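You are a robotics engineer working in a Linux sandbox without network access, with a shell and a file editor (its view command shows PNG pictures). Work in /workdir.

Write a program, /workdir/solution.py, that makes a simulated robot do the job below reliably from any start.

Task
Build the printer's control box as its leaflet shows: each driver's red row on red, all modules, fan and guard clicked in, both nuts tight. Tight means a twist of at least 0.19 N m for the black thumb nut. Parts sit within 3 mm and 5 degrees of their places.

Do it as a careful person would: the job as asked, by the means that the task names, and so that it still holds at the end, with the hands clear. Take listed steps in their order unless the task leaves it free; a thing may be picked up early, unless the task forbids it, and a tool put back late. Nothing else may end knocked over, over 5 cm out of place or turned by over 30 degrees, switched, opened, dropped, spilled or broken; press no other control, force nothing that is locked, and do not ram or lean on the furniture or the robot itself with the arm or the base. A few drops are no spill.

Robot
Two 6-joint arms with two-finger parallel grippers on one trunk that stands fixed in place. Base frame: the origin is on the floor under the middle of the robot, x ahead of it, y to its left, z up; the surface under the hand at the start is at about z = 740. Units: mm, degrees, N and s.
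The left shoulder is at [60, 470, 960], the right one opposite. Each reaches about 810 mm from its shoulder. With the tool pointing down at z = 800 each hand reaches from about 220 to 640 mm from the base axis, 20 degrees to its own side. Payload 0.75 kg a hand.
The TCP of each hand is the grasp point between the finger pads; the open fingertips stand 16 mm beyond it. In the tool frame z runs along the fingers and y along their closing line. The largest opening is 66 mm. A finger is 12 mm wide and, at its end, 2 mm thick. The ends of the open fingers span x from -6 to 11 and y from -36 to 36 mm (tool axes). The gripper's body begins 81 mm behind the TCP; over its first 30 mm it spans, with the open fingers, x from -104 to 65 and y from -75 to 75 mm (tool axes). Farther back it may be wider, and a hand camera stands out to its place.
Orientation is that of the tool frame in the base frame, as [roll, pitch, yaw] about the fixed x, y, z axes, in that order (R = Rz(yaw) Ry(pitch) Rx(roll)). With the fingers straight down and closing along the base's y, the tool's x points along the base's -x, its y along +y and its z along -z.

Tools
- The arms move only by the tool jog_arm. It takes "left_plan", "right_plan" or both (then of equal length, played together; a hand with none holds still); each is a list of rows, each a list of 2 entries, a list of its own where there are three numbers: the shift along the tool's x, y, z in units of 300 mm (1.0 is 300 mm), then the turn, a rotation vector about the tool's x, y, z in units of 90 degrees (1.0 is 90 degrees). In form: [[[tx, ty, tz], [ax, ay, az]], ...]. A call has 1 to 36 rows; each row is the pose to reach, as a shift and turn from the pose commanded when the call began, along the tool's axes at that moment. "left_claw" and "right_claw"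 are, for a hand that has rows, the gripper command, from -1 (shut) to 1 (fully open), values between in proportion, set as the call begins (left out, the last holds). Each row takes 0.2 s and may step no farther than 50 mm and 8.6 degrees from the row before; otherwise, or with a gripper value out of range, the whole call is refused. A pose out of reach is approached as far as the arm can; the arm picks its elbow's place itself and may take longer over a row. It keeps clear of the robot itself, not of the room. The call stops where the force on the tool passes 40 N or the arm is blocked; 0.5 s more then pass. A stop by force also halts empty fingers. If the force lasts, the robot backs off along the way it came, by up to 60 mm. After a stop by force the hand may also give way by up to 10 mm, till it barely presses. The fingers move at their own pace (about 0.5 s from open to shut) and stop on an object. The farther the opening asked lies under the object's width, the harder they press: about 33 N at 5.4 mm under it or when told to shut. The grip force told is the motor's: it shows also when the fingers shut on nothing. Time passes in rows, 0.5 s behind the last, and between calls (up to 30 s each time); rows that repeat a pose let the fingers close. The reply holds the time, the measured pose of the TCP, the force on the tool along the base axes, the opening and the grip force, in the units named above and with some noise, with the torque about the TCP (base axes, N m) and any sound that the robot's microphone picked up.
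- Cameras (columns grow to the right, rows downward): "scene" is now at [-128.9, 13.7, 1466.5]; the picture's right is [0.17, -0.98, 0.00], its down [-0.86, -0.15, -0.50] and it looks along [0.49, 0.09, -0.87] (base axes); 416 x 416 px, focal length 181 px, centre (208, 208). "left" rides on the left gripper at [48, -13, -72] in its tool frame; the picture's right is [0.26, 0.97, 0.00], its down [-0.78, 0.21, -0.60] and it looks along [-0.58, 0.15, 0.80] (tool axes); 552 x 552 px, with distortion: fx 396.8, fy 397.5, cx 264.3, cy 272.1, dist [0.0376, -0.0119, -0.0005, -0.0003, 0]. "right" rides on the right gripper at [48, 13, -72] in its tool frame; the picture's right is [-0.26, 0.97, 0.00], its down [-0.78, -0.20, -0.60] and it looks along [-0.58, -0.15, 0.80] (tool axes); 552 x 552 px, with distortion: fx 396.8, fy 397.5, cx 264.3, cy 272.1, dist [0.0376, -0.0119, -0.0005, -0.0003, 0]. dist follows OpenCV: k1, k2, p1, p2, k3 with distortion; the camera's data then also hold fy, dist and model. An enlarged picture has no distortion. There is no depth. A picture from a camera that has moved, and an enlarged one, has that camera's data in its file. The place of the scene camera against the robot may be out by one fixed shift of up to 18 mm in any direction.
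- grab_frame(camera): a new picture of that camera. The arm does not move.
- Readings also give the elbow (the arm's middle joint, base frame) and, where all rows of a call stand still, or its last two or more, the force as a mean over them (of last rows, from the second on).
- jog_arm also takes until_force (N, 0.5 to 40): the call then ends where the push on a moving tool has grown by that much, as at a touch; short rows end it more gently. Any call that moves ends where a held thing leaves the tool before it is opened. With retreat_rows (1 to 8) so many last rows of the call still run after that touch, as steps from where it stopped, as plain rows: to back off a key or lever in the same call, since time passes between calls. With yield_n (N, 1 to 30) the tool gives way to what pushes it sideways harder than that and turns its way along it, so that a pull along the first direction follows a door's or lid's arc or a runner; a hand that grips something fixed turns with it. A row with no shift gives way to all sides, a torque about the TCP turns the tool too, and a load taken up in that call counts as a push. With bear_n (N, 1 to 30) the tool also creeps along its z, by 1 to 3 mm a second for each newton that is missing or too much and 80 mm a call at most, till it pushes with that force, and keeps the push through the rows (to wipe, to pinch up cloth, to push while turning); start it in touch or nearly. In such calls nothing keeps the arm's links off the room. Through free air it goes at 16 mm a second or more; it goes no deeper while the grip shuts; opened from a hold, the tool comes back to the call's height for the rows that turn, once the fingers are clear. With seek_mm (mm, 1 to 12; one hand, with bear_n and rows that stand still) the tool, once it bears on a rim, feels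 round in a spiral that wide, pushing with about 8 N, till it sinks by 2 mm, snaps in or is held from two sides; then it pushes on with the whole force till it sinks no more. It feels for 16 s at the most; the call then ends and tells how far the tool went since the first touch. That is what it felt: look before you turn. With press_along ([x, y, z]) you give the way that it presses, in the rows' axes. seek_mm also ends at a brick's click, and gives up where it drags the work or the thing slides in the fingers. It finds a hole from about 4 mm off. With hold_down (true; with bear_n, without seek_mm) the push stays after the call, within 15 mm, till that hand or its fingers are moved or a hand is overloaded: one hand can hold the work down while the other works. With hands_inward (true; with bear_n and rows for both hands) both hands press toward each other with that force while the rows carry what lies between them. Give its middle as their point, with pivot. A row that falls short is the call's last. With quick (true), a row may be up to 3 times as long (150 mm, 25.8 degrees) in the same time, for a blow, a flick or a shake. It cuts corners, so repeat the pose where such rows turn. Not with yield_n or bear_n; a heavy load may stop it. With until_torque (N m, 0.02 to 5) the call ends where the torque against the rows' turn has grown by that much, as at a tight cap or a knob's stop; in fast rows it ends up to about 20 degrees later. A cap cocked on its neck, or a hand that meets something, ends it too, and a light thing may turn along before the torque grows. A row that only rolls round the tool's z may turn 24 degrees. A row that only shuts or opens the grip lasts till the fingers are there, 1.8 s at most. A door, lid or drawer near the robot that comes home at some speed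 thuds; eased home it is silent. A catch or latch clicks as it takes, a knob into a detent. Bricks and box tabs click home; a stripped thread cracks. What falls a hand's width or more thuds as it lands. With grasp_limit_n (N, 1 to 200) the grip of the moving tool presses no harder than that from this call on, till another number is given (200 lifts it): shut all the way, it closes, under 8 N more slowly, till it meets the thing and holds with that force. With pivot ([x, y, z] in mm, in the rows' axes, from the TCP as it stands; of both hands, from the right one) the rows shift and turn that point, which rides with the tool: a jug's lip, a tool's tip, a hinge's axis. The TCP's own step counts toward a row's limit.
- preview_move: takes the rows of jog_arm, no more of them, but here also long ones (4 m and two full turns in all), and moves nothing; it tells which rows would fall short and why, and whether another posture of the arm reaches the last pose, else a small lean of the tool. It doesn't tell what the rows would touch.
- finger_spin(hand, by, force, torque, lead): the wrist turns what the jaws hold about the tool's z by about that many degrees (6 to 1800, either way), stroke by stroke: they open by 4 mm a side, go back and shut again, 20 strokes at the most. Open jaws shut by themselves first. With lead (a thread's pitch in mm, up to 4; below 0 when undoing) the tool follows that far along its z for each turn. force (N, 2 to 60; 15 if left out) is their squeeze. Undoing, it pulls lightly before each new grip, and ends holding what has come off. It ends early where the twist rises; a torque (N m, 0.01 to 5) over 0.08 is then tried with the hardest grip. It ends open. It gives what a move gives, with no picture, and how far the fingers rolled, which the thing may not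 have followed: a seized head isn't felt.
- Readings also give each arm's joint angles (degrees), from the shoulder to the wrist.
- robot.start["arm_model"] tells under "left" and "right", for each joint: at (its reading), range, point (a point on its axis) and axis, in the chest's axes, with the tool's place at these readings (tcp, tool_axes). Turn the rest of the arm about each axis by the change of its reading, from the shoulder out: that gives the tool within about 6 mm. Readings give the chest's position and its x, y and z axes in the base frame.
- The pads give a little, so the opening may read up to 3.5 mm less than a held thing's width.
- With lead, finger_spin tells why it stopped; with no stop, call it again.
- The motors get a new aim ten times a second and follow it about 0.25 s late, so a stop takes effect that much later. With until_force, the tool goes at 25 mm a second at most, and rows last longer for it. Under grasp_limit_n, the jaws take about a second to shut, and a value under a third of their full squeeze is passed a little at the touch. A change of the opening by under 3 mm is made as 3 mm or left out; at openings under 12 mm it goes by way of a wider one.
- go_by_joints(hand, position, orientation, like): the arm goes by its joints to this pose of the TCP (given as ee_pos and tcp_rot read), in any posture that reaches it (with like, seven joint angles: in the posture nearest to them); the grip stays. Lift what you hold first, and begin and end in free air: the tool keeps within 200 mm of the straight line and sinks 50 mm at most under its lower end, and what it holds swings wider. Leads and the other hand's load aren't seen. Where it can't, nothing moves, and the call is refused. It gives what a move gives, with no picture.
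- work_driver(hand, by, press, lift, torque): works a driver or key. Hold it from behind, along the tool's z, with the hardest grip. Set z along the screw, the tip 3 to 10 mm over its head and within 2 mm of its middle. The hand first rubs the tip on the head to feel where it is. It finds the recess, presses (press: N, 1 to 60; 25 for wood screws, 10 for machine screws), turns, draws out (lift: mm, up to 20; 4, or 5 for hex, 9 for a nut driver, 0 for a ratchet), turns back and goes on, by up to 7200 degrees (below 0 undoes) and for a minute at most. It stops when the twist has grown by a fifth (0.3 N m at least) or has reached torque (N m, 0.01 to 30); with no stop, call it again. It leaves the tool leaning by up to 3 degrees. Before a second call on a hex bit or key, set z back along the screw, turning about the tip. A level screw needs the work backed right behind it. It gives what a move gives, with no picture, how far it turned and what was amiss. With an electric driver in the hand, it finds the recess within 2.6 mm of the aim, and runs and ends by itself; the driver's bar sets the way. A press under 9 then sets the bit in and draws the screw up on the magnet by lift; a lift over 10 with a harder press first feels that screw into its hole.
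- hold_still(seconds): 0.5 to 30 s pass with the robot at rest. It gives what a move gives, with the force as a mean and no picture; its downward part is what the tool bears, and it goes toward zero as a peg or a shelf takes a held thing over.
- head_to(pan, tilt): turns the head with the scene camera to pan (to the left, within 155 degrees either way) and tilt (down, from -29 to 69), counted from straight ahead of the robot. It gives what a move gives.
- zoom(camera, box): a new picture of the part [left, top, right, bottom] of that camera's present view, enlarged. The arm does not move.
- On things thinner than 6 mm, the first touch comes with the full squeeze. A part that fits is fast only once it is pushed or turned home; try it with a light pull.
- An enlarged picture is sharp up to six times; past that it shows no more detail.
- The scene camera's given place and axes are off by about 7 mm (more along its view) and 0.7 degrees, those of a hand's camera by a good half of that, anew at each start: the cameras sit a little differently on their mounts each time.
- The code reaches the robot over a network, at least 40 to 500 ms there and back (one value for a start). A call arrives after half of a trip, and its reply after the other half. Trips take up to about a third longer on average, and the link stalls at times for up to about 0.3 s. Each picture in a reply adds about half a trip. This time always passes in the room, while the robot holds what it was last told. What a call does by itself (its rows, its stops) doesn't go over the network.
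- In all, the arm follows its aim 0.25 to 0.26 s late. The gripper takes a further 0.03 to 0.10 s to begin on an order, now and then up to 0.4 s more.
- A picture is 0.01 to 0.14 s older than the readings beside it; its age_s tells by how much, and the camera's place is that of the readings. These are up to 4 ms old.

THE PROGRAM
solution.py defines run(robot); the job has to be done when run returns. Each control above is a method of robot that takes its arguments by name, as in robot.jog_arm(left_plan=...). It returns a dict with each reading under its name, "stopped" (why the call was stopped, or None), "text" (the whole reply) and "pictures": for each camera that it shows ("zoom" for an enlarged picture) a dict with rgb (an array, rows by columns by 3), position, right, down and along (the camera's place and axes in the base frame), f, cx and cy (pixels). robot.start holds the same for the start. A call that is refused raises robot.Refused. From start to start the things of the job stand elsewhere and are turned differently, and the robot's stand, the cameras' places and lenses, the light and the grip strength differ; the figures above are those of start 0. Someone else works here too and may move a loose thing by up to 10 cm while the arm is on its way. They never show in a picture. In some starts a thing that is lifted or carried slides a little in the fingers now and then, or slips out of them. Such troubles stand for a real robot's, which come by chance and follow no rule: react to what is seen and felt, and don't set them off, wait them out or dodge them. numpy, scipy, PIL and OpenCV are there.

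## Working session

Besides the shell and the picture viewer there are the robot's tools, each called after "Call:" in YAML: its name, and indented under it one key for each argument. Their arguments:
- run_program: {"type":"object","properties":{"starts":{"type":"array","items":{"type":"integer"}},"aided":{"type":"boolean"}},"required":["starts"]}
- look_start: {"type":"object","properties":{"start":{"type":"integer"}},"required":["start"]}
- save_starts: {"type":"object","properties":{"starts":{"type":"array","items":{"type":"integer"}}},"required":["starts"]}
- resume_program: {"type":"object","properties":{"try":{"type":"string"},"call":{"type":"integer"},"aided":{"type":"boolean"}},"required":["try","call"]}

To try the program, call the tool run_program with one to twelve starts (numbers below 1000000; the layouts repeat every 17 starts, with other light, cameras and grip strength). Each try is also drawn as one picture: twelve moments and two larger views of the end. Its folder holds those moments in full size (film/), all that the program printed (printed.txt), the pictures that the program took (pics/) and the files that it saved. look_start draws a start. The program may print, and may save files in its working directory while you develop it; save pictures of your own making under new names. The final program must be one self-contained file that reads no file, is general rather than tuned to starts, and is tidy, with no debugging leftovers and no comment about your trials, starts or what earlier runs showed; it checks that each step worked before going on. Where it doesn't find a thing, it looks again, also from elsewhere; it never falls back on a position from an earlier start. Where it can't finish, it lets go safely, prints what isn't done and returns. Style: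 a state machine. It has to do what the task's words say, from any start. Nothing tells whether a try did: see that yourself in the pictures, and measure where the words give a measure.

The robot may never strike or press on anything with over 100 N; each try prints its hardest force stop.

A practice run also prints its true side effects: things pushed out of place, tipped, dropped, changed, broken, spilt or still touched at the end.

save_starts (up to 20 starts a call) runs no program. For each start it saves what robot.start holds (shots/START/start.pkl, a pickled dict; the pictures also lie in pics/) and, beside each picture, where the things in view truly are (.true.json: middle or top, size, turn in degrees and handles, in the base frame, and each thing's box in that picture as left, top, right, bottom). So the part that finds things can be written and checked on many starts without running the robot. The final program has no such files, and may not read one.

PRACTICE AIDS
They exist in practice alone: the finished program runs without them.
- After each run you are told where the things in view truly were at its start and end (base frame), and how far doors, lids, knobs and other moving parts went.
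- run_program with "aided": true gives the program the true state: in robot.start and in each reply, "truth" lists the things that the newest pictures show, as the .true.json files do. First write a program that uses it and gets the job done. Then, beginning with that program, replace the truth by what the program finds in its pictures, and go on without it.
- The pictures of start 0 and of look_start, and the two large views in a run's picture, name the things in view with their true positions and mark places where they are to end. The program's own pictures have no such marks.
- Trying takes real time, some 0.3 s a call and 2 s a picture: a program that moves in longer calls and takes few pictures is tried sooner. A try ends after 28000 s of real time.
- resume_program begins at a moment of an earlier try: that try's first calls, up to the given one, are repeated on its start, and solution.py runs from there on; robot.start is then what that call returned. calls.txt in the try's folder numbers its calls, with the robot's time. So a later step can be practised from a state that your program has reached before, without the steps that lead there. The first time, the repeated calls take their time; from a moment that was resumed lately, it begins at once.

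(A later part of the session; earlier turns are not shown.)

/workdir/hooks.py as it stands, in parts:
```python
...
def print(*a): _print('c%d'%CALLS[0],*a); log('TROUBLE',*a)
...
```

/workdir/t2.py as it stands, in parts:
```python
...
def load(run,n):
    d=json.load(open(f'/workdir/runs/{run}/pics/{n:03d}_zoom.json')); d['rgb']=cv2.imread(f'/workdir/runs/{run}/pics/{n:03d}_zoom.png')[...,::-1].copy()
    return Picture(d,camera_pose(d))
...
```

Call:
run_program:
  starts: [177,178,179,180,181,182,183,184,185,186,187,188]

```text
start 177: the program ran to its end; ended at 2132 s after 926 calls; force stops 0; side effects: none; picture: runs/083_start177/film.png
truly, at the start (base frame, mm): steel base plate middle [481.0, 65.0, 775.0], turned -95.0 degrees; main board middle [435.0, 359.0, 766.0], turned -105.0 degrees; vented hood middle [690.0, 342.0, 772.0], turned -87.0 degrees; spacer sleeve middle [638.0, -21.0, 766.0], turned 68.0 degrees; motor driver middle [481.0, -165.0, 761.0], turned -111.0 degrees; motor driver middle [467.0, -202.0, 761.0], turned -111.0 degrees; motor driver middle [453.0, -240.0, 761.0], turned -111.0 degrees; motor driver middle [410.0, -223.0, 761.0], turned -111.0 degrees; radio module middle [453.0, -111.0, 757.0], turned -111.0 degrees; heat sink middle [438.0, -148.0, 758.0], turned -111.0 degrees; heater relay middle [424.0, -186.0, 759.0], turned -111.0 degrees; terminal block middle [410.0, -95.0, 759.0], turned -111.0 degrees; terminal block middle [395.0, -132.0, 759.0], turned -111.0 degrees; red blade fuse middle [381.0, -169.0, 760.0], turned -111.0 degrees; yellow blade fuse middle [367.0, -207.0, 760.0], turned -111.0 degrees; cooling fan middle [564.0, 214.0, 750.0], turned -107.0 degrees
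truly, at the end (base frame, mm): steel base plate middle [301.0, 72.0, 775.0], turned -93.0 degrees; main board middle [300.0, 71.0, 770.0], turned -92.0 degrees; vented hood middle [300.0, 72.0, 780.0], turned -92.0 degrees; spacer sleeve middle [305.0, 151.0, 780.0], turned 132.0 degrees; radio module middle [302.0, 112.0, 769.0], turned -92.0 degrees; terminal block middle [261.0, 134.0, 772.0], turned -92.0 degrees; cooling fan middle [300.0, 72.0, 813.0], turned 177.0 degrees; fan guard middle [300.0, 72.0, 821.0], turned -2.0 degrees; black thumb nut middle [297.0, -8.0, 810.0], turned 97.0 degrees; black thumb nut middle [304.0, 152.0, 810.0], turned 157.0 degrees; poppy pane middle [434.0, -430.0, 792.0], turned -90.0 degrees; poppy pane middle [470.0, -430.0, 792.0], turned -90.0 degrees; poppy pane middle [506.0, -430.0, 792.0], turned -90.0 degrees; lantern base middle [485.0, -590.0, 760.0], turned -90.0 degrees; board rest middle [435.0, 359.0, 747.0], turned -105.0 degrees; folded yellow t-shirt middle [382.0, 785.0, 771.0], turned -89.0 degrees
The control box is built.

start 178: the program ran to its end; ended at 1777 s after 947 calls; force stops 0; side effects: none; picture: runs/083_start178/film.png
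truly, at the start (base frame, mm): steel base plate middle [485.0, 76.0, 775.0], turned -86.0 degrees; main board middle [428.0, 322.0, 766.0], turned -108.0 degrees; vented hood middle [642.0, 315.0, 772.0], turned -90.0 degrees; spacer sleeve middle [643.0, -45.0, 766.0], turned 62.0 degrees; spacer sleeve middle [618.0, -90.0, 766.0], turned 62.0 degrees; motor driver middle [386.0, -79.0, 761.0], turned -84.0 degrees; motor driver middle [390.0, -118.0, 761.0], turned -84.0 degrees; motor driver middle [394.0, -158.0, 761.0], turned -84.0 degrees; motor driver middle [398.0, -198.0, 761.0], turned -84.0 degrees; motor driver middle [352.0, -203.0, 761.0], turned -84.0 degrees; radio module middle [340.0, -83.0, 757.0], turned -84.0 degrees; heat sink middle [344.0, -123.0, 758.0], turned -84.0 degrees; heater relay middle [348.0, -163.0, 759.0], turned -84.0 degrees; cooling fan middle [609.0, 172.0, 750.0], turned -100.0 degrees; fan guard middle [637.0, 80.0, 745.0], turned -119.0 degrees; black thumb nut middle [664.0, -160.0, 747.0], turned 117.0 degrees
truly, at the end (base frame, mm): steel base plate middle [302.0, 65.0, 775.0], turned -85.0 degrees; main board middle [302.0, 65.0, 770.0], turned -85.0 degrees; vented hood middle [301.0, 66.0, 780.0], turned -86.0 degrees; motor driver middle [339.0, 126.0, 774.0], turned -83.0 degrees; cooling fan middle [301.0, 66.0, 813.0], turned -177.0 degrees; fan guard middle [301.0, 66.0, 821.0], turned -177.0 degrees; black thumb nut middle [296.0, 145.0, 810.0], turned 126.0 degrees; black thumb nut middle [308.0, -14.0, 810.0], turned 158.0 degrees; poppy pane middle [434.0, -430.0, 792.0], turned -90.0 degrees; poppy pane middle [470.0, -430.0, 792.0], turned -90.0 degrees; poppy pane middle [506.0, -430.0, 792.0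], turned -90.0 degrees; lantern base middle [485.0, -590.0, 760.0], turned -90.0 degrees; folded yellow t-shirt middle [382.0, 785.0, 771.0], turned -89.0 degrees; panel rack middle [485.0, -430.0, 750.0], turned -90.0 degrees; poppy pane middle [537.0, -430.0, 792.0], turned -90.0 degrees; board rest middle [428.0, 322.0, 747.0], turned -108.0 degrees
The control box is built.

start 179: the program ran to its end; ended at 1970 s after 937 calls; force stops 0; side effects: none; picture: runs/083_start179/film.png
truly, at the start (base frame, mm): steel base plate middle [466.0, 96.0, 775.0], turned -89.0 degrees; main board middle [467.0, 319.0, 766.0], turned -104.0 degrees; vented hood middle [642.0, 315.0, 772.0], turned -90.0 degrees; spacer sleeve middle [582.0, 0.0, 766.0], turned 87.0 degrees; spacer sleeve middle [579.0, -52.0, 766.0], turned 87.0 degrees; motor driver middle [432.0, -108.0, 761.0], turned -59.0 degrees; motor driver middle [453.0, -142.0, 761.0], turned -59.0 degrees; motor driver middle [473.0, -177.0, 761.0], turned -59.0 degrees; motor driver middle [494.0, -211.0, 761.0], turned -59.0 degrees; motor driver middle [455.0, -235.0, 761.0], turned -59.0 degrees; radio module middle [393.0, -132.0, 757.0], turned -59.0 degrees; heat sink middle [413.0, -166.0, 758.0], turned -59.0 degrees; heater relay middle [434.0, -201.0, 759.0], turned -59.0 degrees; terminal block middle [353.0, -156.0, 759.0], turned -59.0 degrees; terminal block middle [374.0, -190.0, 759.0], turned -59.0 degrees; red blade fuse middle [395.0, -224.0, 760.0], turned -59.0 degrees
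truly, at the end (base frame, mm): steel base plate middle [293.0, 64.0, 775.0], turned -87.0 degrees; main board middle [293.0, 64.0, 770.0], turned -87.0 degrees; vented hood middle [293.0, 63.0, 780.0], turned -87.0 degrees; spacer sleeve middle [288.0, 144.0, 780.0], turned 33.0 degrees; spacer sleeve middle [297.0, -15.0, 780.0], turned 155.0 degrees; motor driver middle [332.0, 124.0, 774.0], turned -87.0 degrees; cooling fan middle [293.0, 63.0, 813.0], turned -87.0 degrees; fan guard middle [293.0, 63.0, 821.0], turned -87.0 degrees; black thumb nut middle [288.0, 144.0, 810.0], turned 127.0 degrees; black thumb nut middle [297.0, -16.0, 810.0], turned 96.0 degrees; poppy pane middle [433.0, -430.0, 792.0], turned -90.0 degrees; poppy pane middle [469.0, -430.0, 792.0], turned -90.0 degrees; poppy pane middle [505.0, -430.0, 792.0], turned -90.0 degrees; lantern base middle [485.0, -590.0, 760.0], turned -90.0 degrees; panel rack middle [485.0, -430.0, 750.0], turned -90.0 degrees; poppy pane middle [537.0, -430.0, 792.0], turned -90.0 degrees
The control box is built.

start 180: the program ran to its end; ended at 2036 s after 1007 calls; force stops 0; side effects: none; picture: runs/083_start180/film.png
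truly, at the start (base frame, mm): steel base plate middle [479.0, 74.0, 775.0], turned -93.0 degrees; main board middle [391.0, 338.0, 766.0], turned -61.0 degrees; vented hood middle [642.0, 315.0, 772.0], turned -90.0 degrees; spacer sleeve middle [605.0, -36.0, 766.0], turned 101.0 degrees; spacer sleeve middle [615.0, -87.0, 766.0], turned 101.0 degrees; motor driver middle [472.0, -103.0, 761.0], turned -72.0 degrees; motor driver middle [485.0, -141.0, 761.0], turned -72.0 degrees; motor driver middle [497.0, -179.0, 761.0], turned -72.0 degrees; motor driver middle [509.0, -217.0, 761.0], turned -72.0 degrees; motor driver middle [466.0, -231.0, 761.0], turned -72.0 degrees; radio module middle [429.0, -117.0, 757.0], turned -72.0 degrees; heat sink middle [441.0, -155.0, 758.0], turned -72.0 degrees; heater relay middle [453.0, -193.0, 759.0], turned -72.0 degrees; terminal block middle [385.0, -131.0, 759.0], turned -72.0 degrees; terminal block middle [397.0, -169.0, 759.0], turned -72.0 degrees; red blade fuse middle [410.0, -207.0, 760.0], turned -72.0 degrees
truly, at the end (base frame, mm): steel base plate middle [301.0, 50.0, 775.0], turned -94.0 degrees; main board middle [301.0, 49.0, 770.0], turned -94.0 degrees; vented hood middle [301.0, 49.0, 780.0], turned -94.0 degrees; spacer sleeve middle [308.0, 130.0, 780.0], turned 138.0 degrees; spacer sleeve middle [295.0, -30.0, 780.0], turned 179.0 degrees; radio module middle [304.0, 91.0, 769.0], turned -94.0 degrees; terminal block middle [263.0, 114.0, 772.0], turned -94.0 degrees; cooling fan middle [301.0, 49.0, 813.0], turned -4.0 degrees; fan guard middle [301.0, 49.0, 821.0], turned 176.0 degrees; black thumb nut middle [296.0, -30.0, 810.0], turned 145.0 degrees; black thumb nut middle [307.0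, 130.0, 810.0], turned 124.0 degrees; poppy pane middle [433.0, -430.0, 792.0], turned -90.0 degrees; poppy pane middle [469.0, -430.0, 792.0], turned -90.0 degrees; poppy pane middle [505.0, -430.0, 792.0], turned -90.0 degrees; board rest middle [391.0, 338.0, 747.0], turned -61.0 degrees; lantern base middle [485.0, -590.0, 760.0], turned -90.0 degrees
The control box is built.

start 181: the program ran to its end; ended at 1848 s after 972 calls; force stops 0; side effects: none; picture: runs/083_start181/film.png
truly, at the start (base frame, mm): steel base plate middle [465.0, 71.0, 775.0], turned -94.0 degrees; main board middle [347.0, 300.0, 766.0], turned -107.0 degrees; vented hood middle [631.0, 330.0, 772.0], turned -89.0 degrees; spacer sleeve middle [674.0, -55.0, 766.0], turned 65.0 degrees; spacer sleeve middle [653.0, -102.0, 766.0], turned 65.0 degrees; motor driver middle [514.0, -150.0, 761.0], turned -112.0 degrees; motor driver middle [498.0, -187.0, 761.0], turned -112.0 degrees; motor driver middle [483.0, -224.0, 761.0], turned -112.0 degrees; motor driver middle [468.0, -261.0, 761.0], turned -112.0 degrees; motor driver middle [426.0, -243.0, 761.0], turned -112.0 degrees; radio module middle [471.0, -132.0, 757.0], turned -112.0 degrees; heat sink middle [456.0, -169.0, 758.0], turned -112.0 degrees; heater relay middle [441.0, -206.0, 759.0], turned -112.0 degrees; terminal block middle [428.0, -115.0, 759.0], turned -112.0 degrees; terminal block middle [413.0, -152.0, 759.0], turned -112.0 degrees; red blade fuse middle [398.0, -189.0, 760.0], turned -112.0 degrees
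truly, at the end (base frame, mm): steel base plate middle [299.0, 45.0, 775.0], turned -86.0 degrees; main board middle [299.0, 44.0, 770.0], turned -86.0 degrees; vented hood middle [299.0, 44.0, 780.0], turned -86.0 degrees; spacer sleeve middle [294.0, 125.0, 780.0], turned 92.0 degrees; spacer sleeve middle [305.0, -35.0, 780.0], turned 45.0 degrees; terminal block middle [253.0, 103.0, 772.0], turned -86.0 degrees; cooling fan middle [299.0, 44.0, 813.0], turned -86.0 degrees; fan guard middle [299.0, 44.0, 821.0], turned 93.0 degrees; black thumb nut middle [304.0, -35.0, 810.0], turned 120.0 degrees; poppy pane middle [434.0, -430.0, 792.0], turned -90.0 degrees; poppy pane middle [470.0, -430.0, 792.0], turned -90.0 degrees; poppy pane middle [506.0, -430.0, 792.0], turned -90.0 degrees; board rest middle [347.0, 300.0, 747.0], turned -107.0 degrees; lantern base middle [485.0, -590.0, 760.0], turned -90.0 degrees; panel rack middle [485.0, -430.0, 750.0], turned -90.0 degrees; poppy pane middle [537.0, -430.0, 792.0], turned -90.0 degrees
The control box is built.

start 182: the program ran to its end; ended at 1767 s after 896 calls; force stops 0; side effects: none; picture: runs/083_start182/film.png
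truly, at the start (base frame, mm): steel base plate middle [480.0, 63.0, 775.0], turned -91.0 degrees; main board middle [428.0, 355.0, 766.0], turned -104.0 degrees; vented hood middle [671.0, 326.0, 772.0], turned -85.0 degrees; spacer sleeve middle [563.0, -109.0, 766.0], turned 91.0 degrees; spacer sleeve middle [564.0, -161.0, 766.0], turned 91.0 degrees; motor driver middle [487.0, -108.0, 761.0], turned -98.0 degrees; motor driver middle [481.0, -148.0, 761.0], turned -98.0 degrees; motor driver middle [476.0, -188.0, 761.0], turned -98.0 degrees; motor driver middle [471.0, -227.0, 761.0], turned -98.0 degrees; motor driver middle [425.0, -221.0, 761.0], turned -98.0 degrees; radio module middle [441.0, -102.0, 757.0], turned -98.0 degrees; heat sink middle [436.0, -142.0, 758.0], turned -98.0 degrees; heater relay middle [430.0, -181.0, 759.0], turned -98.0 degrees; terminal block middle [395.0, -96.0, 759.0], turned -98.0 degrees; terminal block middle [390.0, -136.0, 759.0], turned -98.0 degrees; red blade fuse middle [385.0, -175.0, 760.0], turned -98.0 degrees
truly, at the end (base frame, mm): steel base plate middle [296.0, 49.0, 775.0], turned -92.0 degrees; main board middle [296.0, 49.0, 770.0], turned -92.0 degrees; vented hood middle [295.0, 50.0, 780.0], turned -92.0 degrees; motor driver middle [340.0, 105.0, 774.0], turned -92.0 degrees; radio module middle [297.0, 91.0, 769.0], turned -91.0 degrees; terminal block middle [256.0, 112.0, 772.0], turned -92.0 degrees; cooling fan middle [295.0, 50.0, 813.0], turned 178.0 degrees; fan guard middle [295.0, 50.0, 821.0], turned -1.0 degrees; black thumb nut middle [299.0, 129.0, 810.0], turned 118.0 degrees; black thumb nut middle [293.0, -31.0, 810.0], turned 128.0 degrees; poppy pane middle [434.0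, -430.0, 792.0], turned -90.0 degrees; poppy pane middle [470.0, -430.0, 792.0], turned -90.0 degrees; poppy pane middle [506.0, -430.0, 792.0], turned -90.0 degrees; board rest middle [428.0, 355.0, 747.0], turned -104.0 degrees; lantern base middle [485.0, -590.0, 760.0], turned -90.0 degrees; folded yellow t-shirt middle [382.0, 785.0, 771.0], turned -89.0 degrees
The control box is built.

start 183: the program ran to its end; ended at 1990 s after 1077 calls; force stops 0; side effects: none; picture: runs/083_start183/film.png
truly, at the start (base frame, mm): steel base plate middle [479.0, 66.0, 775.0], turned -83.0 degrees; main board middle [373.0, 297.0, 766.0], turned -94.0 degrees; vented hood middle [642.0, 315.0, 772.0], turned -90.0 degrees; spacer sleeve middle [637.0, -36.0, 766.0], turned 95.0 degrees; spacer sleeve middle [642.0, -87.0, 766.0], turned 95.0 degrees; motor driver middle [521.0, -136.0, 761.0], turned -116.0 degrees; motor driver middle [503.0, -172.0, 761.0], turned -116.0 degrees; motor driver middle [486.0, -208.0, 761.0], turned -116.0 degrees; motor driver middle [468.0, -244.0, 761.0], turned -116.0 degrees; motor driver middle [427.0, -224.0, 761.0], turned -116.0 degrees; radio module middle [479.0, -116.0, 757.0], turned -116.0 degrees; heat sink middle [462.0, -152.0, 758.0], turned -116.0 degrees; heater relay middle [444.0, -188.0, 759.0], turned -116.0 degrees; terminal block middle [438.0, -96.0, 759.0], turned -116.0 degrees; terminal block middle [420.0, -132.0, 759.0], turned -116.0 degrees; red blade fuse middle [403.0, -167.0, 760.0], turned -116.0 degrees
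truly, at the end (base frame, mm): steel base plate middle [296.0, 52.0, 775.0], turned -86.0 degrees; main board middle [296.0, 51.0, 770.0], turned -86.0 degrees; vented hood middle [295.0, 52.0, 780.0], turned -87.0 degrees; spacer sleeve middle [291.0, 132.0, 780.0], turned 149.0 degrees; spacer sleeve middle [301.0, -27.0, 780.0], turned 126.0 degrees; terminal block middle [250.0, 110.0, 772.0], turned -86.0 degrees; cooling fan middle [295.0, 52.0, 813.0], turned -87.0 degrees; fan guard middle [295.0, 52.0, 821.0], turned -87.0 degrees; black thumb nut middle [301.0, -28.0, 810.0], turned -5.0 degrees; poppy pane middle [433.0, -430.0, 792.0], turned -90.0 degrees; poppy pane middle [469.0, -430.0, 792.0], turned -90.0 degrees; poppy pane middle [505.0, -430.0, 792.0], turned -90.0 degrees; lantern base middle [485.0, -590.0, 760.0], turned -90.0 degrees; board rest middle [373.0, 297.0, 747.0], turned -94.0 degrees; panel rack middle [485.0, -430.0, 750.0], turned -90.0 degrees; poppy pane middle [537.0, -430.0, 792.0], turned -90.0 degrees
right sleeve: it is not seen in the fingers
The control box is built.

start 184: the program ran to its end; ended at 1936 s after 920 calls; force stops 0; side effects: none; picture: runs/083_start184/film.png
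truly, at the start (base frame, mm): steel base plate middle [468.0, 81.0, 775.0], turned -95.0 degrees; main board middle [400.0, 346.0, 766.0], turned -112.0 degrees; vented hood middle [628.0, 318.0, 772.0], turned -90.0 degrees; spacer sleeve middle [623.0, -87.0, 766.0], turned 68.0 degrees; motor driver middle [423.0, -88.0, 761.0], turned -59.0 degrees; motor driver middle [444.0, -122.0, 761.0], turned -59.0 degrees; motor driver middle [465.0, -156.0, 761.0], turned -59.0 degrees; motor driver middle [485.0, -191.0, 761.0], turned -59.0 degrees; motor driver middle [446.0, -214.0, 761.0], turned -59.0 degrees; radio module middle [384.0, -112.0, 757.0], turned -59.0 degrees; heat sink middle [405.0, -146.0, 758.0], turned -59.0 degrees; heater relay middle [425.0, -180.0, 759.0], turned -59.0 degrees; terminal block middle [345.0, -136.0, 759.0], turned -59.0 degrees; terminal block middle [365.0, -170.0, 759.0], turned -59.0 degrees; red blade fuse middle [386.0, -204.0, 760.0], turned -59.0 degrees; yellow blade fuse middle [407.0, -238.0, 760.0], turned -59.0 degrees
truly, at the end (base frame, mm): steel base plate middle [306.0, 56.0, 775.0], turned -92.0 degrees; main board middle [307.0, 55.0, 770.0], turned -92.0 degrees; vented hood middle [306.0, 55.0, 780.0], turned -92.0 degrees; cooling fan middle [306.0, 55.0, 813.0], turned -2.0 degrees; fan guard middle [306.0, 55.0, 821.0], turned -1.0 degrees; black thumb nut middle [310.0, 136.0, 810.0], turned 75.0 degrees; black thumb nut middle [303.0, -24.0, 810.0], turned 121.0 degrees; poppy pane middle [433.0, -430.0, 792.0], turned -90.0 degrees; poppy pane middle [469.0, -430.0, 792.0], turned -90.0 degrees; poppy pane middle [505.0, -430.0, 792.0], turned -90.0 degrees; board rest middle [400.0,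 346.0, 747.0], turned -112.0 degrees; lantern base middle [485.0, -590.0, 760.0], turned -90.0 degrees; panel rack middle [485.0, -430.0, 750.0], turned -90.0 degrees; poppy pane middle [537.0, -430.0, 792.0], turned -90.0 degrees; folded yellow t-shirt middle [382.0, 785.0, 771.0], turned -89.0 degrees
left sleeve: it is not seen in the fingers
The control box is built.

start 185: the program ran to its end; ended at 1816 s after 947 calls; force stops 0; side effects: none; picture: runs/083_start185/film.png
truly, at the start (base frame, mm): steel base plate middle [461.0, 99.0, 775.0], turned -96.0 degrees; main board middle [372.0, 330.0, 766.0], turned -69.0 degrees; vented hood middle [649.0, 369.0, 772.0], turned -101.0 degrees; spacer sleeve middle [612.0, -34.0, 766.0], turned 91.0 degrees; spacer sleeve middle [613.0, -86.0, 766.0], turned 91.0 degrees; motor driver middle [488.0, -92.0, 761.0], turned -111.0 degrees; motor driver middle [473.0, -129.0, 761.0], turned -111.0 degrees; motor driver middle [459.0, -167.0, 761.0], turned -111.0 degrees; motor driver middle [445.0, -204.0, 761.0], turned -111.0 degrees; motor driver middle [402.0, -188.0, 761.0], turned -111.0 degrees; radio module middle [445.0, -76.0, 757.0], turned -111.0 degrees; heat sink middle [430.0, -113.0, 758.0], turned -111.0 degrees; heater relay middle [416.0, -150.0, 759.0], turned -111.0 degrees; terminal block middle [402.0, -59.0, 759.0], turned -111.0 degrees; terminal block middle [387.0, -96.0, 759.0], turned -111.0 degrees; red blade fuse middle [373.0, -134.0, 760.0], turned -111.0 degrees
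truly, at the end (base frame, mm): steel base plate middle [298.0, 93.0, 775.0], turned -95.0 degrees; main board middle [298.0, 92.0, 770.0], turned -94.0 degrees; vented hood middle [297.0, 93.0, 780.0], turned -95.0 degrees; spacer sleeve middle [305.0, 173.0, 780.0], turned 150.0 degrees; spacer sleeve middle [291.0, 14.0, 780.0], turned 162.0 degrees; motor driver middle [336.0, 31.0, 774.0], turned -93.0 degrees; heater relay middle [295.0, 51.0, 772.0], turned -95.0 degrees; terminal block middle [261.0, 157.0, 772.0], turned -95.0 degrees; terminal block middle [258.0, 125.0, 772.0], turned -95.0 degrees; red blade fuse middle [254.0, 65.0, 772.0], turned -94.0 degrees; yellow blade fuse middle [252.0, 34.0, 772.0], turned -94.0 degrees; cooling fan middle [297.0, 93.0, 813.0], turned -94.0 degrees; fan guard middle [297.0, 93.0, 821.0], turned -94.0 degrees; black thumb nut middle [291.0, 13.0, 810.0], turned 110.0 degrees; black thumb nut middle [305.0, 173.0, 810.0], turned 123.0 degrees; poppy pane middle [434.0, -430.0, 792.0], turned -90.0 degrees
The control box is built.

start 186: the program ran to its end; ended at 1885 s after 951 calls; force stops 0; side effects: none; picture: runs/083_start186/film.png
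truly, at the start (base frame, mm): steel base plate middle [452.0, 62.0, 775.0], turned -91.0 degrees; main board middle [437.0, 329.0, 766.0], turned -72.0 degrees; vented hood middle [648.0, 360.0, 772.0], turned -77.0 degrees; spacer sleeve middle [610.0, -23.0, 766.0], turned 92.0 degrees; spacer sleeve middle [612.0, -75.0, 766.0], turned 92.0 degrees; motor driver middle [535.0, -131.0, 761.0], turned -87.0 degrees; motor driver middle [537.0, -171.0, 761.0], turned -87.0 degrees; motor driver middle [540.0, -211.0, 761.0], turned -87.0 degrees; motor driver middle [542.0, -251.0, 761.0], turned -87.0 degrees; motor driver middle [496.0, -253.0, 761.0], turned -87.0 degrees; radio module middle [489.0, -133.0, 757.0], turned -87.0 degrees; heat sink middle [491.0, -173.0, 758.0], turned -87.0 degrees; heater relay middle [494.0, -213.0, 759.0], turned -87.0 degrees; terminal block middle [443.0, -136.0, 759.0], turned -87.0 degrees; terminal block middle [445.0, -176.0, 759.0], turned -87.0 degrees; red blade fuse middle [448.0, -216.0, 760.0], turned -87.0 degrees
truly, at the end (base frame, mm): steel base plate middle [304.0, 36.0, 775.0], turned -84.0 degrees; main board middle [304.0, 36.0, 770.0], turned -83.0 degrees; vented hood middle [305.0, 36.0, 780.0], turned -84.0 degrees; spacer sleeve middle [295.0, 115.0, 780.0], turned 147.0 degrees; spacer sleeve middle [313.0, -43.0, 780.0], turned 174.0 degrees; heat sink middle [304.0, 36.0, 771.0], turned -83.0 degrees; terminal block middle [255.0, 92.0, 772.0], turned -83.0 degrees; terminal block middle [259.0, 60.0, 772.0], turned -83.0 degrees; cooling fan middle [305.0, 36.0, 813.0], turned -175.0 degrees; fan guard middle [305.0, 36.0, 821.0], turned -84.0 degrees; black thumb nut middle [295.0,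 116.0, 810.0], turned 95.0 degrees; black thumb nut middle [313.0, -43.0, 810.0], turned 147.0 degrees; poppy pane middle [433.0, -430.0, 792.0], turned -90.0 degrees; poppy pane middle [469.0, -430.0, 792.0], turned -90.0 degrees; poppy pane middle [505.0, -430.0, 792.0], turned -90.0 degrees; lantern base middle [485.0, -590.0, 760.0], turned -90.0 degrees
The control box is built.

start 187: the program ran to its end; ended at 2359 s after 1095 calls; force stops 0; side effects: none; picture: runs/083_start187/film.png
truly, at the start (base frame, mm): steel base plate middle [487.0, 72.0, 775.0], turned -87.0 degrees; main board middle [472.0, 343.0, 766.0], turned -94.0 degrees; vented hood middle [635.0, 305.0, 772.0], turned -86.0 degrees; spacer sleeve middle [614.0, -47.0, 766.0], turned 107.0 degrees; motor driver middle [478.0, -81.0, 761.0], turned -69.0 degrees; motor driver middle [492.0, -118.0, 761.0], turned -69.0 degrees; motor driver middle [507.0, -155.0, 761.0], turned -69.0 degrees; motor driver middle [521.0, -193.0, 761.0], turned -69.0 degrees; motor driver middle [478.0, -209.0, 761.0], turned -69.0 degrees; radio module middle [435.0, -97.0, 757.0], turned -69.0 degrees; heat sink middle [449.0, -135.0, 758.0], turned -69.0 degrees; heater relay middle [464.0, -172.0, 759.0], turned -69.0 degrees; terminal block middle [392.0, -114.0, 759.0], turned -69.0 degrees; terminal block middle [406.0, -151.0, 759.0], turned -69.0 degrees; red blade fuse middle [421.0, -188.0, 760.0], turned -69.0 degrees; yellow blade fuse middle [435.0, -226.0, 760.0], turned -69.0 degrees
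truly, at the end (base frame, mm): steel base plate middle [299.0, 52.0, 775.0], turned -89.0 degrees; main board middle [299.0, 51.0, 770.0], turned -88.0 degrees; vented hood middle [299.0, 52.0, 780.0], turned -88.0 degrees; spacer sleeve middle [297.0, 133.0, 780.0], turned 147.0 degrees; motor driver middle [339.0, 111.0, 774.0], turned -86.0 degrees; motor driver middle [340.0, 82.0, 774.0], turned -87.0 degrees; motor driver middle [341.0, 53.0, 774.0], turned -87.0 degrees; radio module middle [298.0, 93.0, 769.0], turned -88.0 degrees; heat sink middle [299.0, 51.0, 771.0], turned -89.0 degrees; terminal block middle [255.0, 112.0, 772.0], turned -87.0 degrees; terminal block middle [256.0, 80.0, 772.0], turned -87.0 degrees; cooling fan middle [299.0, 52.0, 813.0], turned 92.0 degrees; fan guard middle [299.0, 52.0, 821.0], turned -88.0 degrees; black thumb nut middle [297.0, 132.0, 810.0], turned 146.0 degrees; black thumb nut middle [301.0, -28.0, 810.0], turned 23.0 degrees; poppy pane middle [434.0, -430.0, 792.0], turned -90.0 degrees
main board: the left arm was stopped in row 5 (left hand): the held thing left the tool; the commanded pose is now the measured one
The control box is built.

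start 188: the program ran to its end; ended at 933 s after 490 calls; force stops 0; side effects: none; picture: runs/083_start188/film.png
truly, at the start (base frame, mm): steel base plate middle [476.0, 78.0, 775.0], turned -82.0 degrees; main board middle [401.0, 328.0, 766.0], turned -122.0 degrees; vented hood middle [681.0, 307.0, 772.0], turned -99.0 degrees; spacer sleeve middle [629.0, -37.0, 766.0], turned 77.0 degrees; motor driver middle [455.0, -81.0, 761.0], turned -59.0 degrees; motor driver middle [496.0, -150.0, 761.0], turned -59.0 degrees; motor driver middle [516.0, -184.0, 761.0], turned -59.0 degrees; motor driver middle [477.0, -208.0, 761.0], turned -59.0 degrees; radio module middle [415.0, -105.0, 757.0], turned -59.0 degrees; heat sink middle [436.0, -139.0, 758.0], turned -59.0 degrees; heater relay middle [456.0, -173.0, 759.0], turned -59.0 degrees; terminal block middle [376.0, -128.0, 759.0], turned -59.0 degrees; terminal block middle [396.0, -163.0, 759.0], turned -59.0 degrees; red blade fuse middle [417.0, -197.0, 760.0], turned -59.0 degrees; yellow blade fuse middle [437.0, -231.0, 760.0], turned -59.0 degrees; cooling fan middle [618.0, 140.0, 750.0], turned -93.0 degrees
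truly, at the end (base frame, mm): steel base plate middle [319.0, 49.0, 775.0], turned -82.0 degrees; main board middle [319.0, 49.0, 770.0], turned -82.0 degrees; vented hood middle [681.0, 307.0, 772.0], turned -99.0 degrees; spacer sleeve middle [629.0, -37.0, 766.0], turned 77.0 degrees; motor driver middle [352.0, 112.0, 774.0], turned -80.0 degrees; motor driver middle [369.0, -2.0, 774.0], turned -81.0 degrees; radio module middle [313.0, 90.0, 769.0], turned -81.0 degrees; heater relay middle [325.0, 7.0, 772.0], turned -81.0 degrees; terminal block middle [375.0, -129.0, 759.0], turned -60.0 degrees; terminal block middle [395.0, -162.0, 759.0], turned -59.0 degrees; red blade fuse middle [422.0, -243.0, 751.0], turned 101.0 degrees; yellow blade fuse middle [471.0, -296.0, 743.0], turned -164.0 degrees; cooling fan middle [618.0, 140.0, 750.0], turned -93.0 degrees; fan guard middle [622.0, 78.0, 745.0], turned -86.0 degrees; poppy pane middle [434.0, -430.0, 792.0], turned -90.0 degrees; poppy pane middle [470.0, -430.0, 792.0], turned -90.0 degrees
yellow fuse: the fingers did not close on it
yellow fuse: the fingers did not close on it
yellow fuse: the fingers did not close on it
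yellow fuse: the fingers did not close on it
yellow fuse: the fingers did not close on it
yellow fuse: the fingers did not close on it
yellow fuse: the fingers did not close on it
yellow fuse: the fingers did not close on it
yellow fuse: the fingers did not close on it
yellow fuse: the fingers did not close on it
yellow fuse: the fingers did not close on it
yellow fuse: the fingers did not close on it
yellow fuse: the fingers did not close on it
Giving up: the yellow fuse has had too many tries.
Not done: yellow fuse, red fuse, left terminal block, right terminal block, left sleeve, right sleeve, hood, left nut, right nut, fan, fan guard.
```

View /workdir/runs/083_start188/film.png

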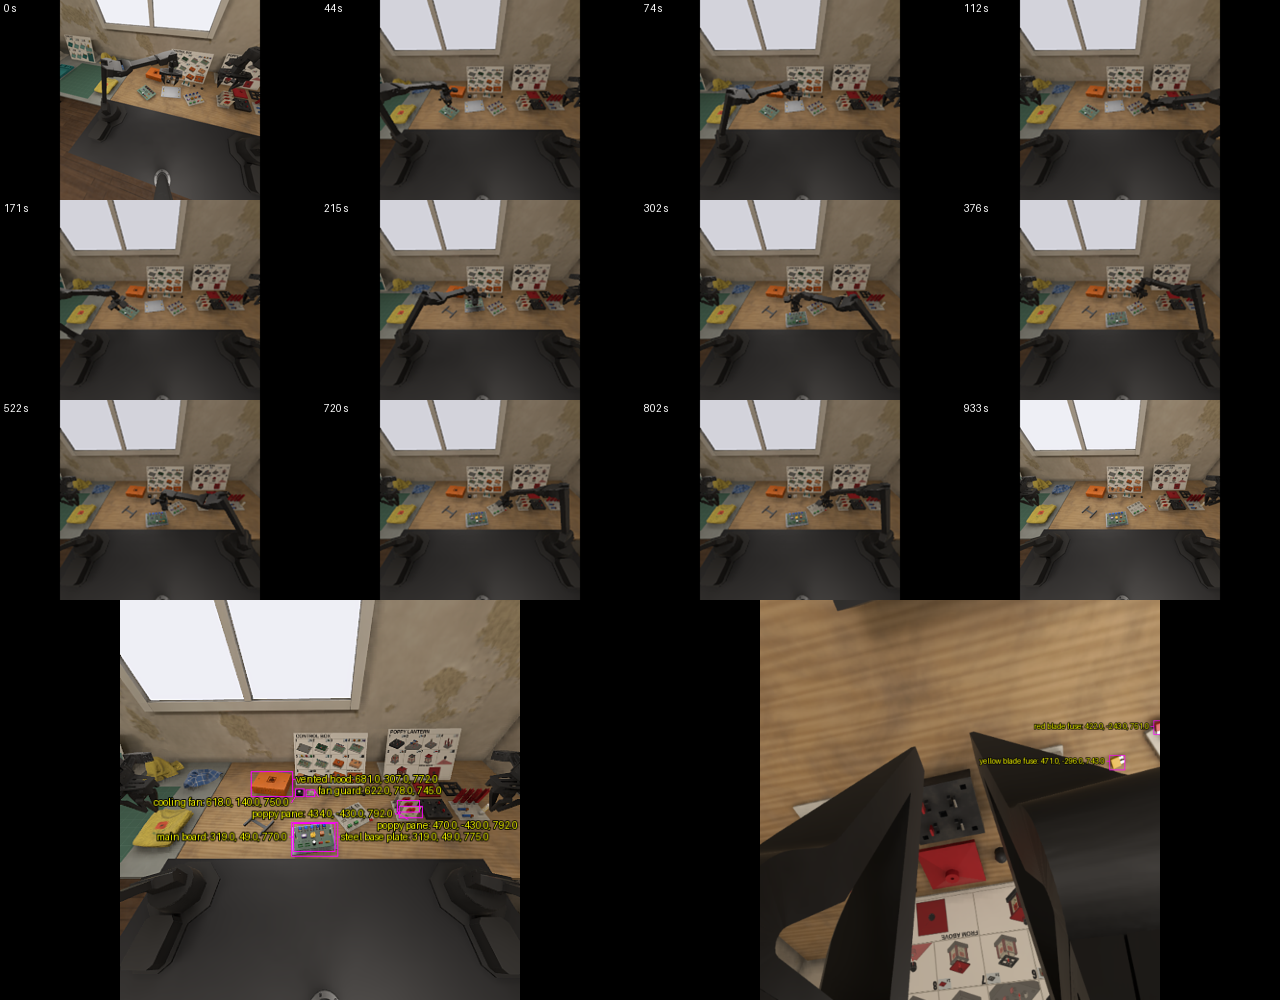

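```bash
cd /workdir; ls runs/083_start188 | head; ls runs/083_start188/pics | wc -l; ls runs/083_start188/pics | tail -100 | grep png | tr '\n' ' '; sed -n '335,400p' runs/083_start188/calls.txt | tr '\n' ';'
```

```text
calls.txt
film
film.png
pics
printed.txt
solution.py
254
275_zoom.png 277_zoom.png 288_zoom.png 291_zoom.png 293_zoom.png 299_zoom.png 301_zoom.png 303_zoom.png 312_zoom.png 324_zoom.png 326_zoom.png 328_zoom.png 334_zoom.png 336_zoom.png 338_zoom.png 347_zoom.png 358_zoom.png 361_zoom.png 363_zoom.png 369_zoom.png 371_zoom.png 373_zoom.png 381_zoom.png 393_zoom.png 395_zoom.png 397_zoom.png 407_zoom.png 409_zoom.png 418_zoom.png 420_zoom.png 430_zoom.png 432_zoom.png 441_zoom.png 443_zoom.png 452_zoom.png 454_zoom.png 464_zoom.png 466_zoom.png 475_zoom.png 477_zoom.png 487_zoom.png 489_zoom.png 498_zoom.png 500_zoom.png 509_zoom.png 511_zoom.png 521_zoom.png 523_zoom.png 532_zoom.png 534_zoom.png 335 681.3 s jog_arm;336 681.6 s zoom;337 683.7 s jog_arm;338 685.1 s jog_arm;339 686.3 s jog_arm;340 687.5 s jog_arm;341 688.7 s jog_arm;342 693.5 s jog_arm;343 698.2 s jog_arm;344 699.5 s jog_arm;345 700.8 s jog_arm;346 703.6 s jog_arm;347 703.9 s zoom;348 709.6 s jog_arm;349 709.9 s zoom;350 713.0 s jog_arm;351 713.3 s zoom;352 715.0 s jog_arm;353 716.4 s jog_arm;354 717.8 s jog_arm;355 719.1 s jog_arm;356 720.3 s jog_arm;357 721.7 s jog_arm;358 723.9 s jog_arm;359 726.7 s jog_arm;360 727.0 s zoom;361 730.1 s jog_arm;362 730.4 s zoom;363 732.2 s jog_arm;364 733.6 s jog_arm;365 734.7 s jog_arm;366 735.9 s jog_arm;367 737.1 s jog_arm;368 738.4 s jog_arm;369 740.6 s jog_arm;370 743.6 s jog_arm;371 743.9 s zoom;372 746.8 s jog_arm;373 747.1 s zoom;374 749.0 s jog_arm;375 750.4 s jog_arm;376 751.6 s jog_arm;377 752.9 s jog_arm;378 754.0 s jog_arm;379 755.6 s jog_arm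;380 757.8 s jog_arm;381 760.6 s jog_arm;382 761.0 s zoom;383 764.0 s jog_arm;384 764.3 s zoom;385 766.4 s jog_arm;386 767.7 s jog_arm;387 769.0 s jog_arm;388 770.1 s jog_arm;389 771.3 s jog_arm;390 772.7 s jog_arm;391 774.9 s jog_arm;392 777.7 s jog_arm;393 778.0 s zoom;394 781.0 s jog_arm;395 781.3 s zoom;396 783.3 s jog_arm;397 784.7 s jog_arm;398 785.9 s jog_arm;399 787.1 s jog_arm;400 788.2 s jog_arm;
```

```bash
cd /workdir && python - <<'EOF'
from PIL import Image, ImageDraw
import json
ids=[381,393,395,397,407,409,418,420,430,432,441,443]
W=400
M=Image.new('RGB',(4*W,3*W))
for k,i in enumerate(ids):
    im=Image.open(f'runs/083_start188/pics/{i}_zoom.png').convert('RGB').resize((W,W))
    ImageDraw.Draw(im).text((4,4),str(i),fill=(255,255,0))
    M.paste(im,(k%4*W,k//4*W))
M.save('pics/m.png')
EOF
cat runs/083_start188/pics/397_zoom.json | head -c 600; ls runs/083_start188/film
```

```text
{"position": [441.6, -280.0, 871.4], "right": [-0.9506, -0.3072, -0.0435], "down": [-0.2738, 0.7643, 0.5839], "along": [-0.1462, 0.567, -0.8107], "f": 402.8, "cx": 264.3, "cy": 271.8, "age_s": 0.089}00_0s.png
01_44s.png
02_74s.png
03_112s.png
04_171s.png
05_215s.png
06_302s.png
07_376s.png
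08_522s.png
09_720s.png
10_802s.png
11_933s.png
```

View /workdir/pics/m.png

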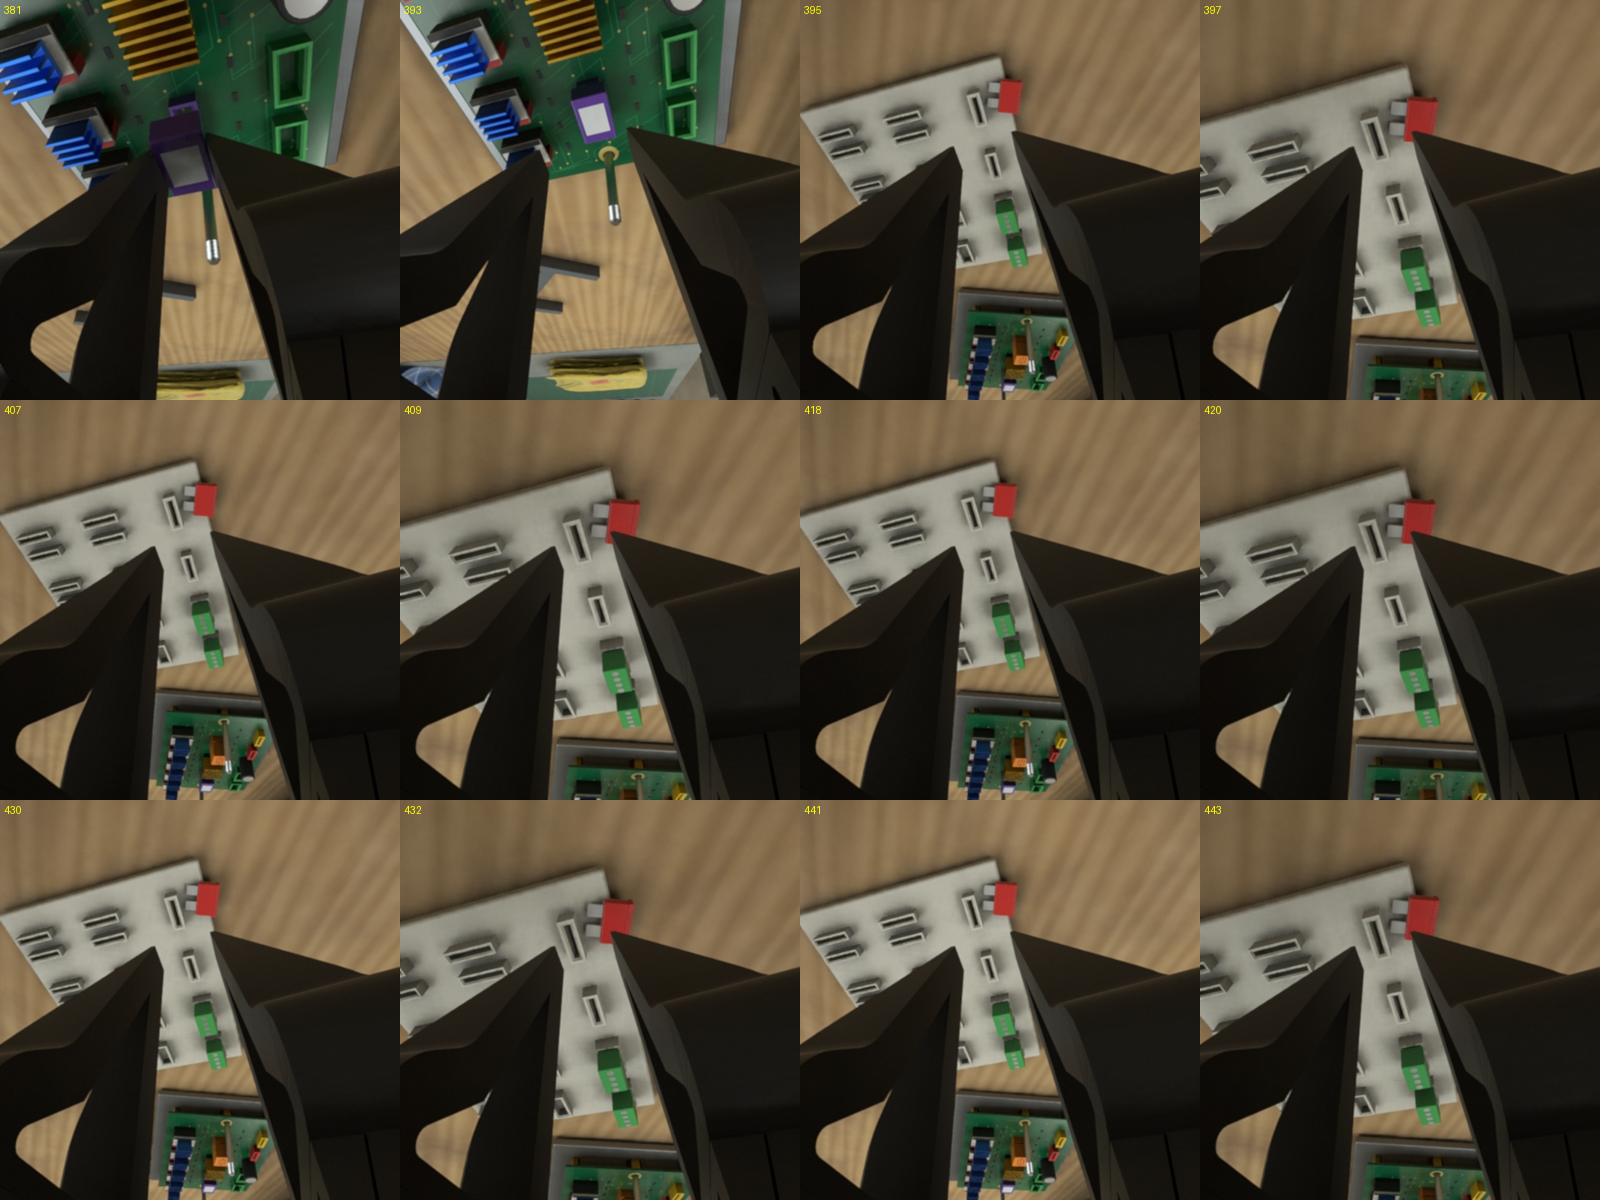

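```bash
cd /workdir && python - <<'EOF'
from PIL import Image, ImageDraw
import json,glob,os,numpy as np
ids=[]
for f in sorted(glob.glob('runs/083_start188/pics/*_zoom.json')):
    i=int(os.path.basename(f)[:3]); d=json.load(open(f)); p=np.array(d['position'])
    if i<396 and p[1]<-120 and p[2]<1000 and i>90: ids.append((i,p))
print([(i,p.round().tolist()) for i,p in ids])
ids=ids[-24:]
W=266
M=Image.new('RGB',(6*W,4*W))
for k,(i,p) in enumerate(ids):
    im=Image.open(f'runs/083_start188/pics/{i:03d}_zoom.png').convert('RGB').resize((W,W))
    ImageDraw.Draw(im).text((4,4),str(i),fill=(255,255,0))
    M.paste(im,(k%6*W,k//6*W))
M.save('pics/m.png')
EOF
```

```text
[(139, [489.0, -188.0, 903.0]), (141, [476.0, -161.0, 844.0]), (148, [482.0, -147.0, 846.0]), (170, [496.0, -200.0, 911.0]), (172, [492.0, -183.0, 859.0]), (179, [499.0, -174.0, 860.0]), (209, [506.0, -216.0, 920.0]), (211, [508.0, -207.0, 868.0]), (217, [512.0, -197.0, 867.0]), (237, [526.0, -242.0, 928.0]), (239, [524.0, -234.0, 872.0]), (246, [527.0, -226.0, 874.0]), (264, [481.0, -263.0, 931.0]), (266, [484.0, -255.0, 874.0]), (272, [487.0, -246.0, 876.0]), (291, [463.0, -230.0, 923.0]), (293, [466.0, -220.0, 875.0]), (299, [462.0, -212.0, 869.0]), (326, [442.0, -201.0, 919.0]), (328, [441.0, -191.0, 869.0]), (334, [444.0, -180.0, 866.0]), (361, [429.0, -175.0, 913.0]), (363, [428.0, -169.0, 856.0]), (369, [430.0, -157.0, 858.0]), (395, [443.0, -287.0, 927.0])]
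```

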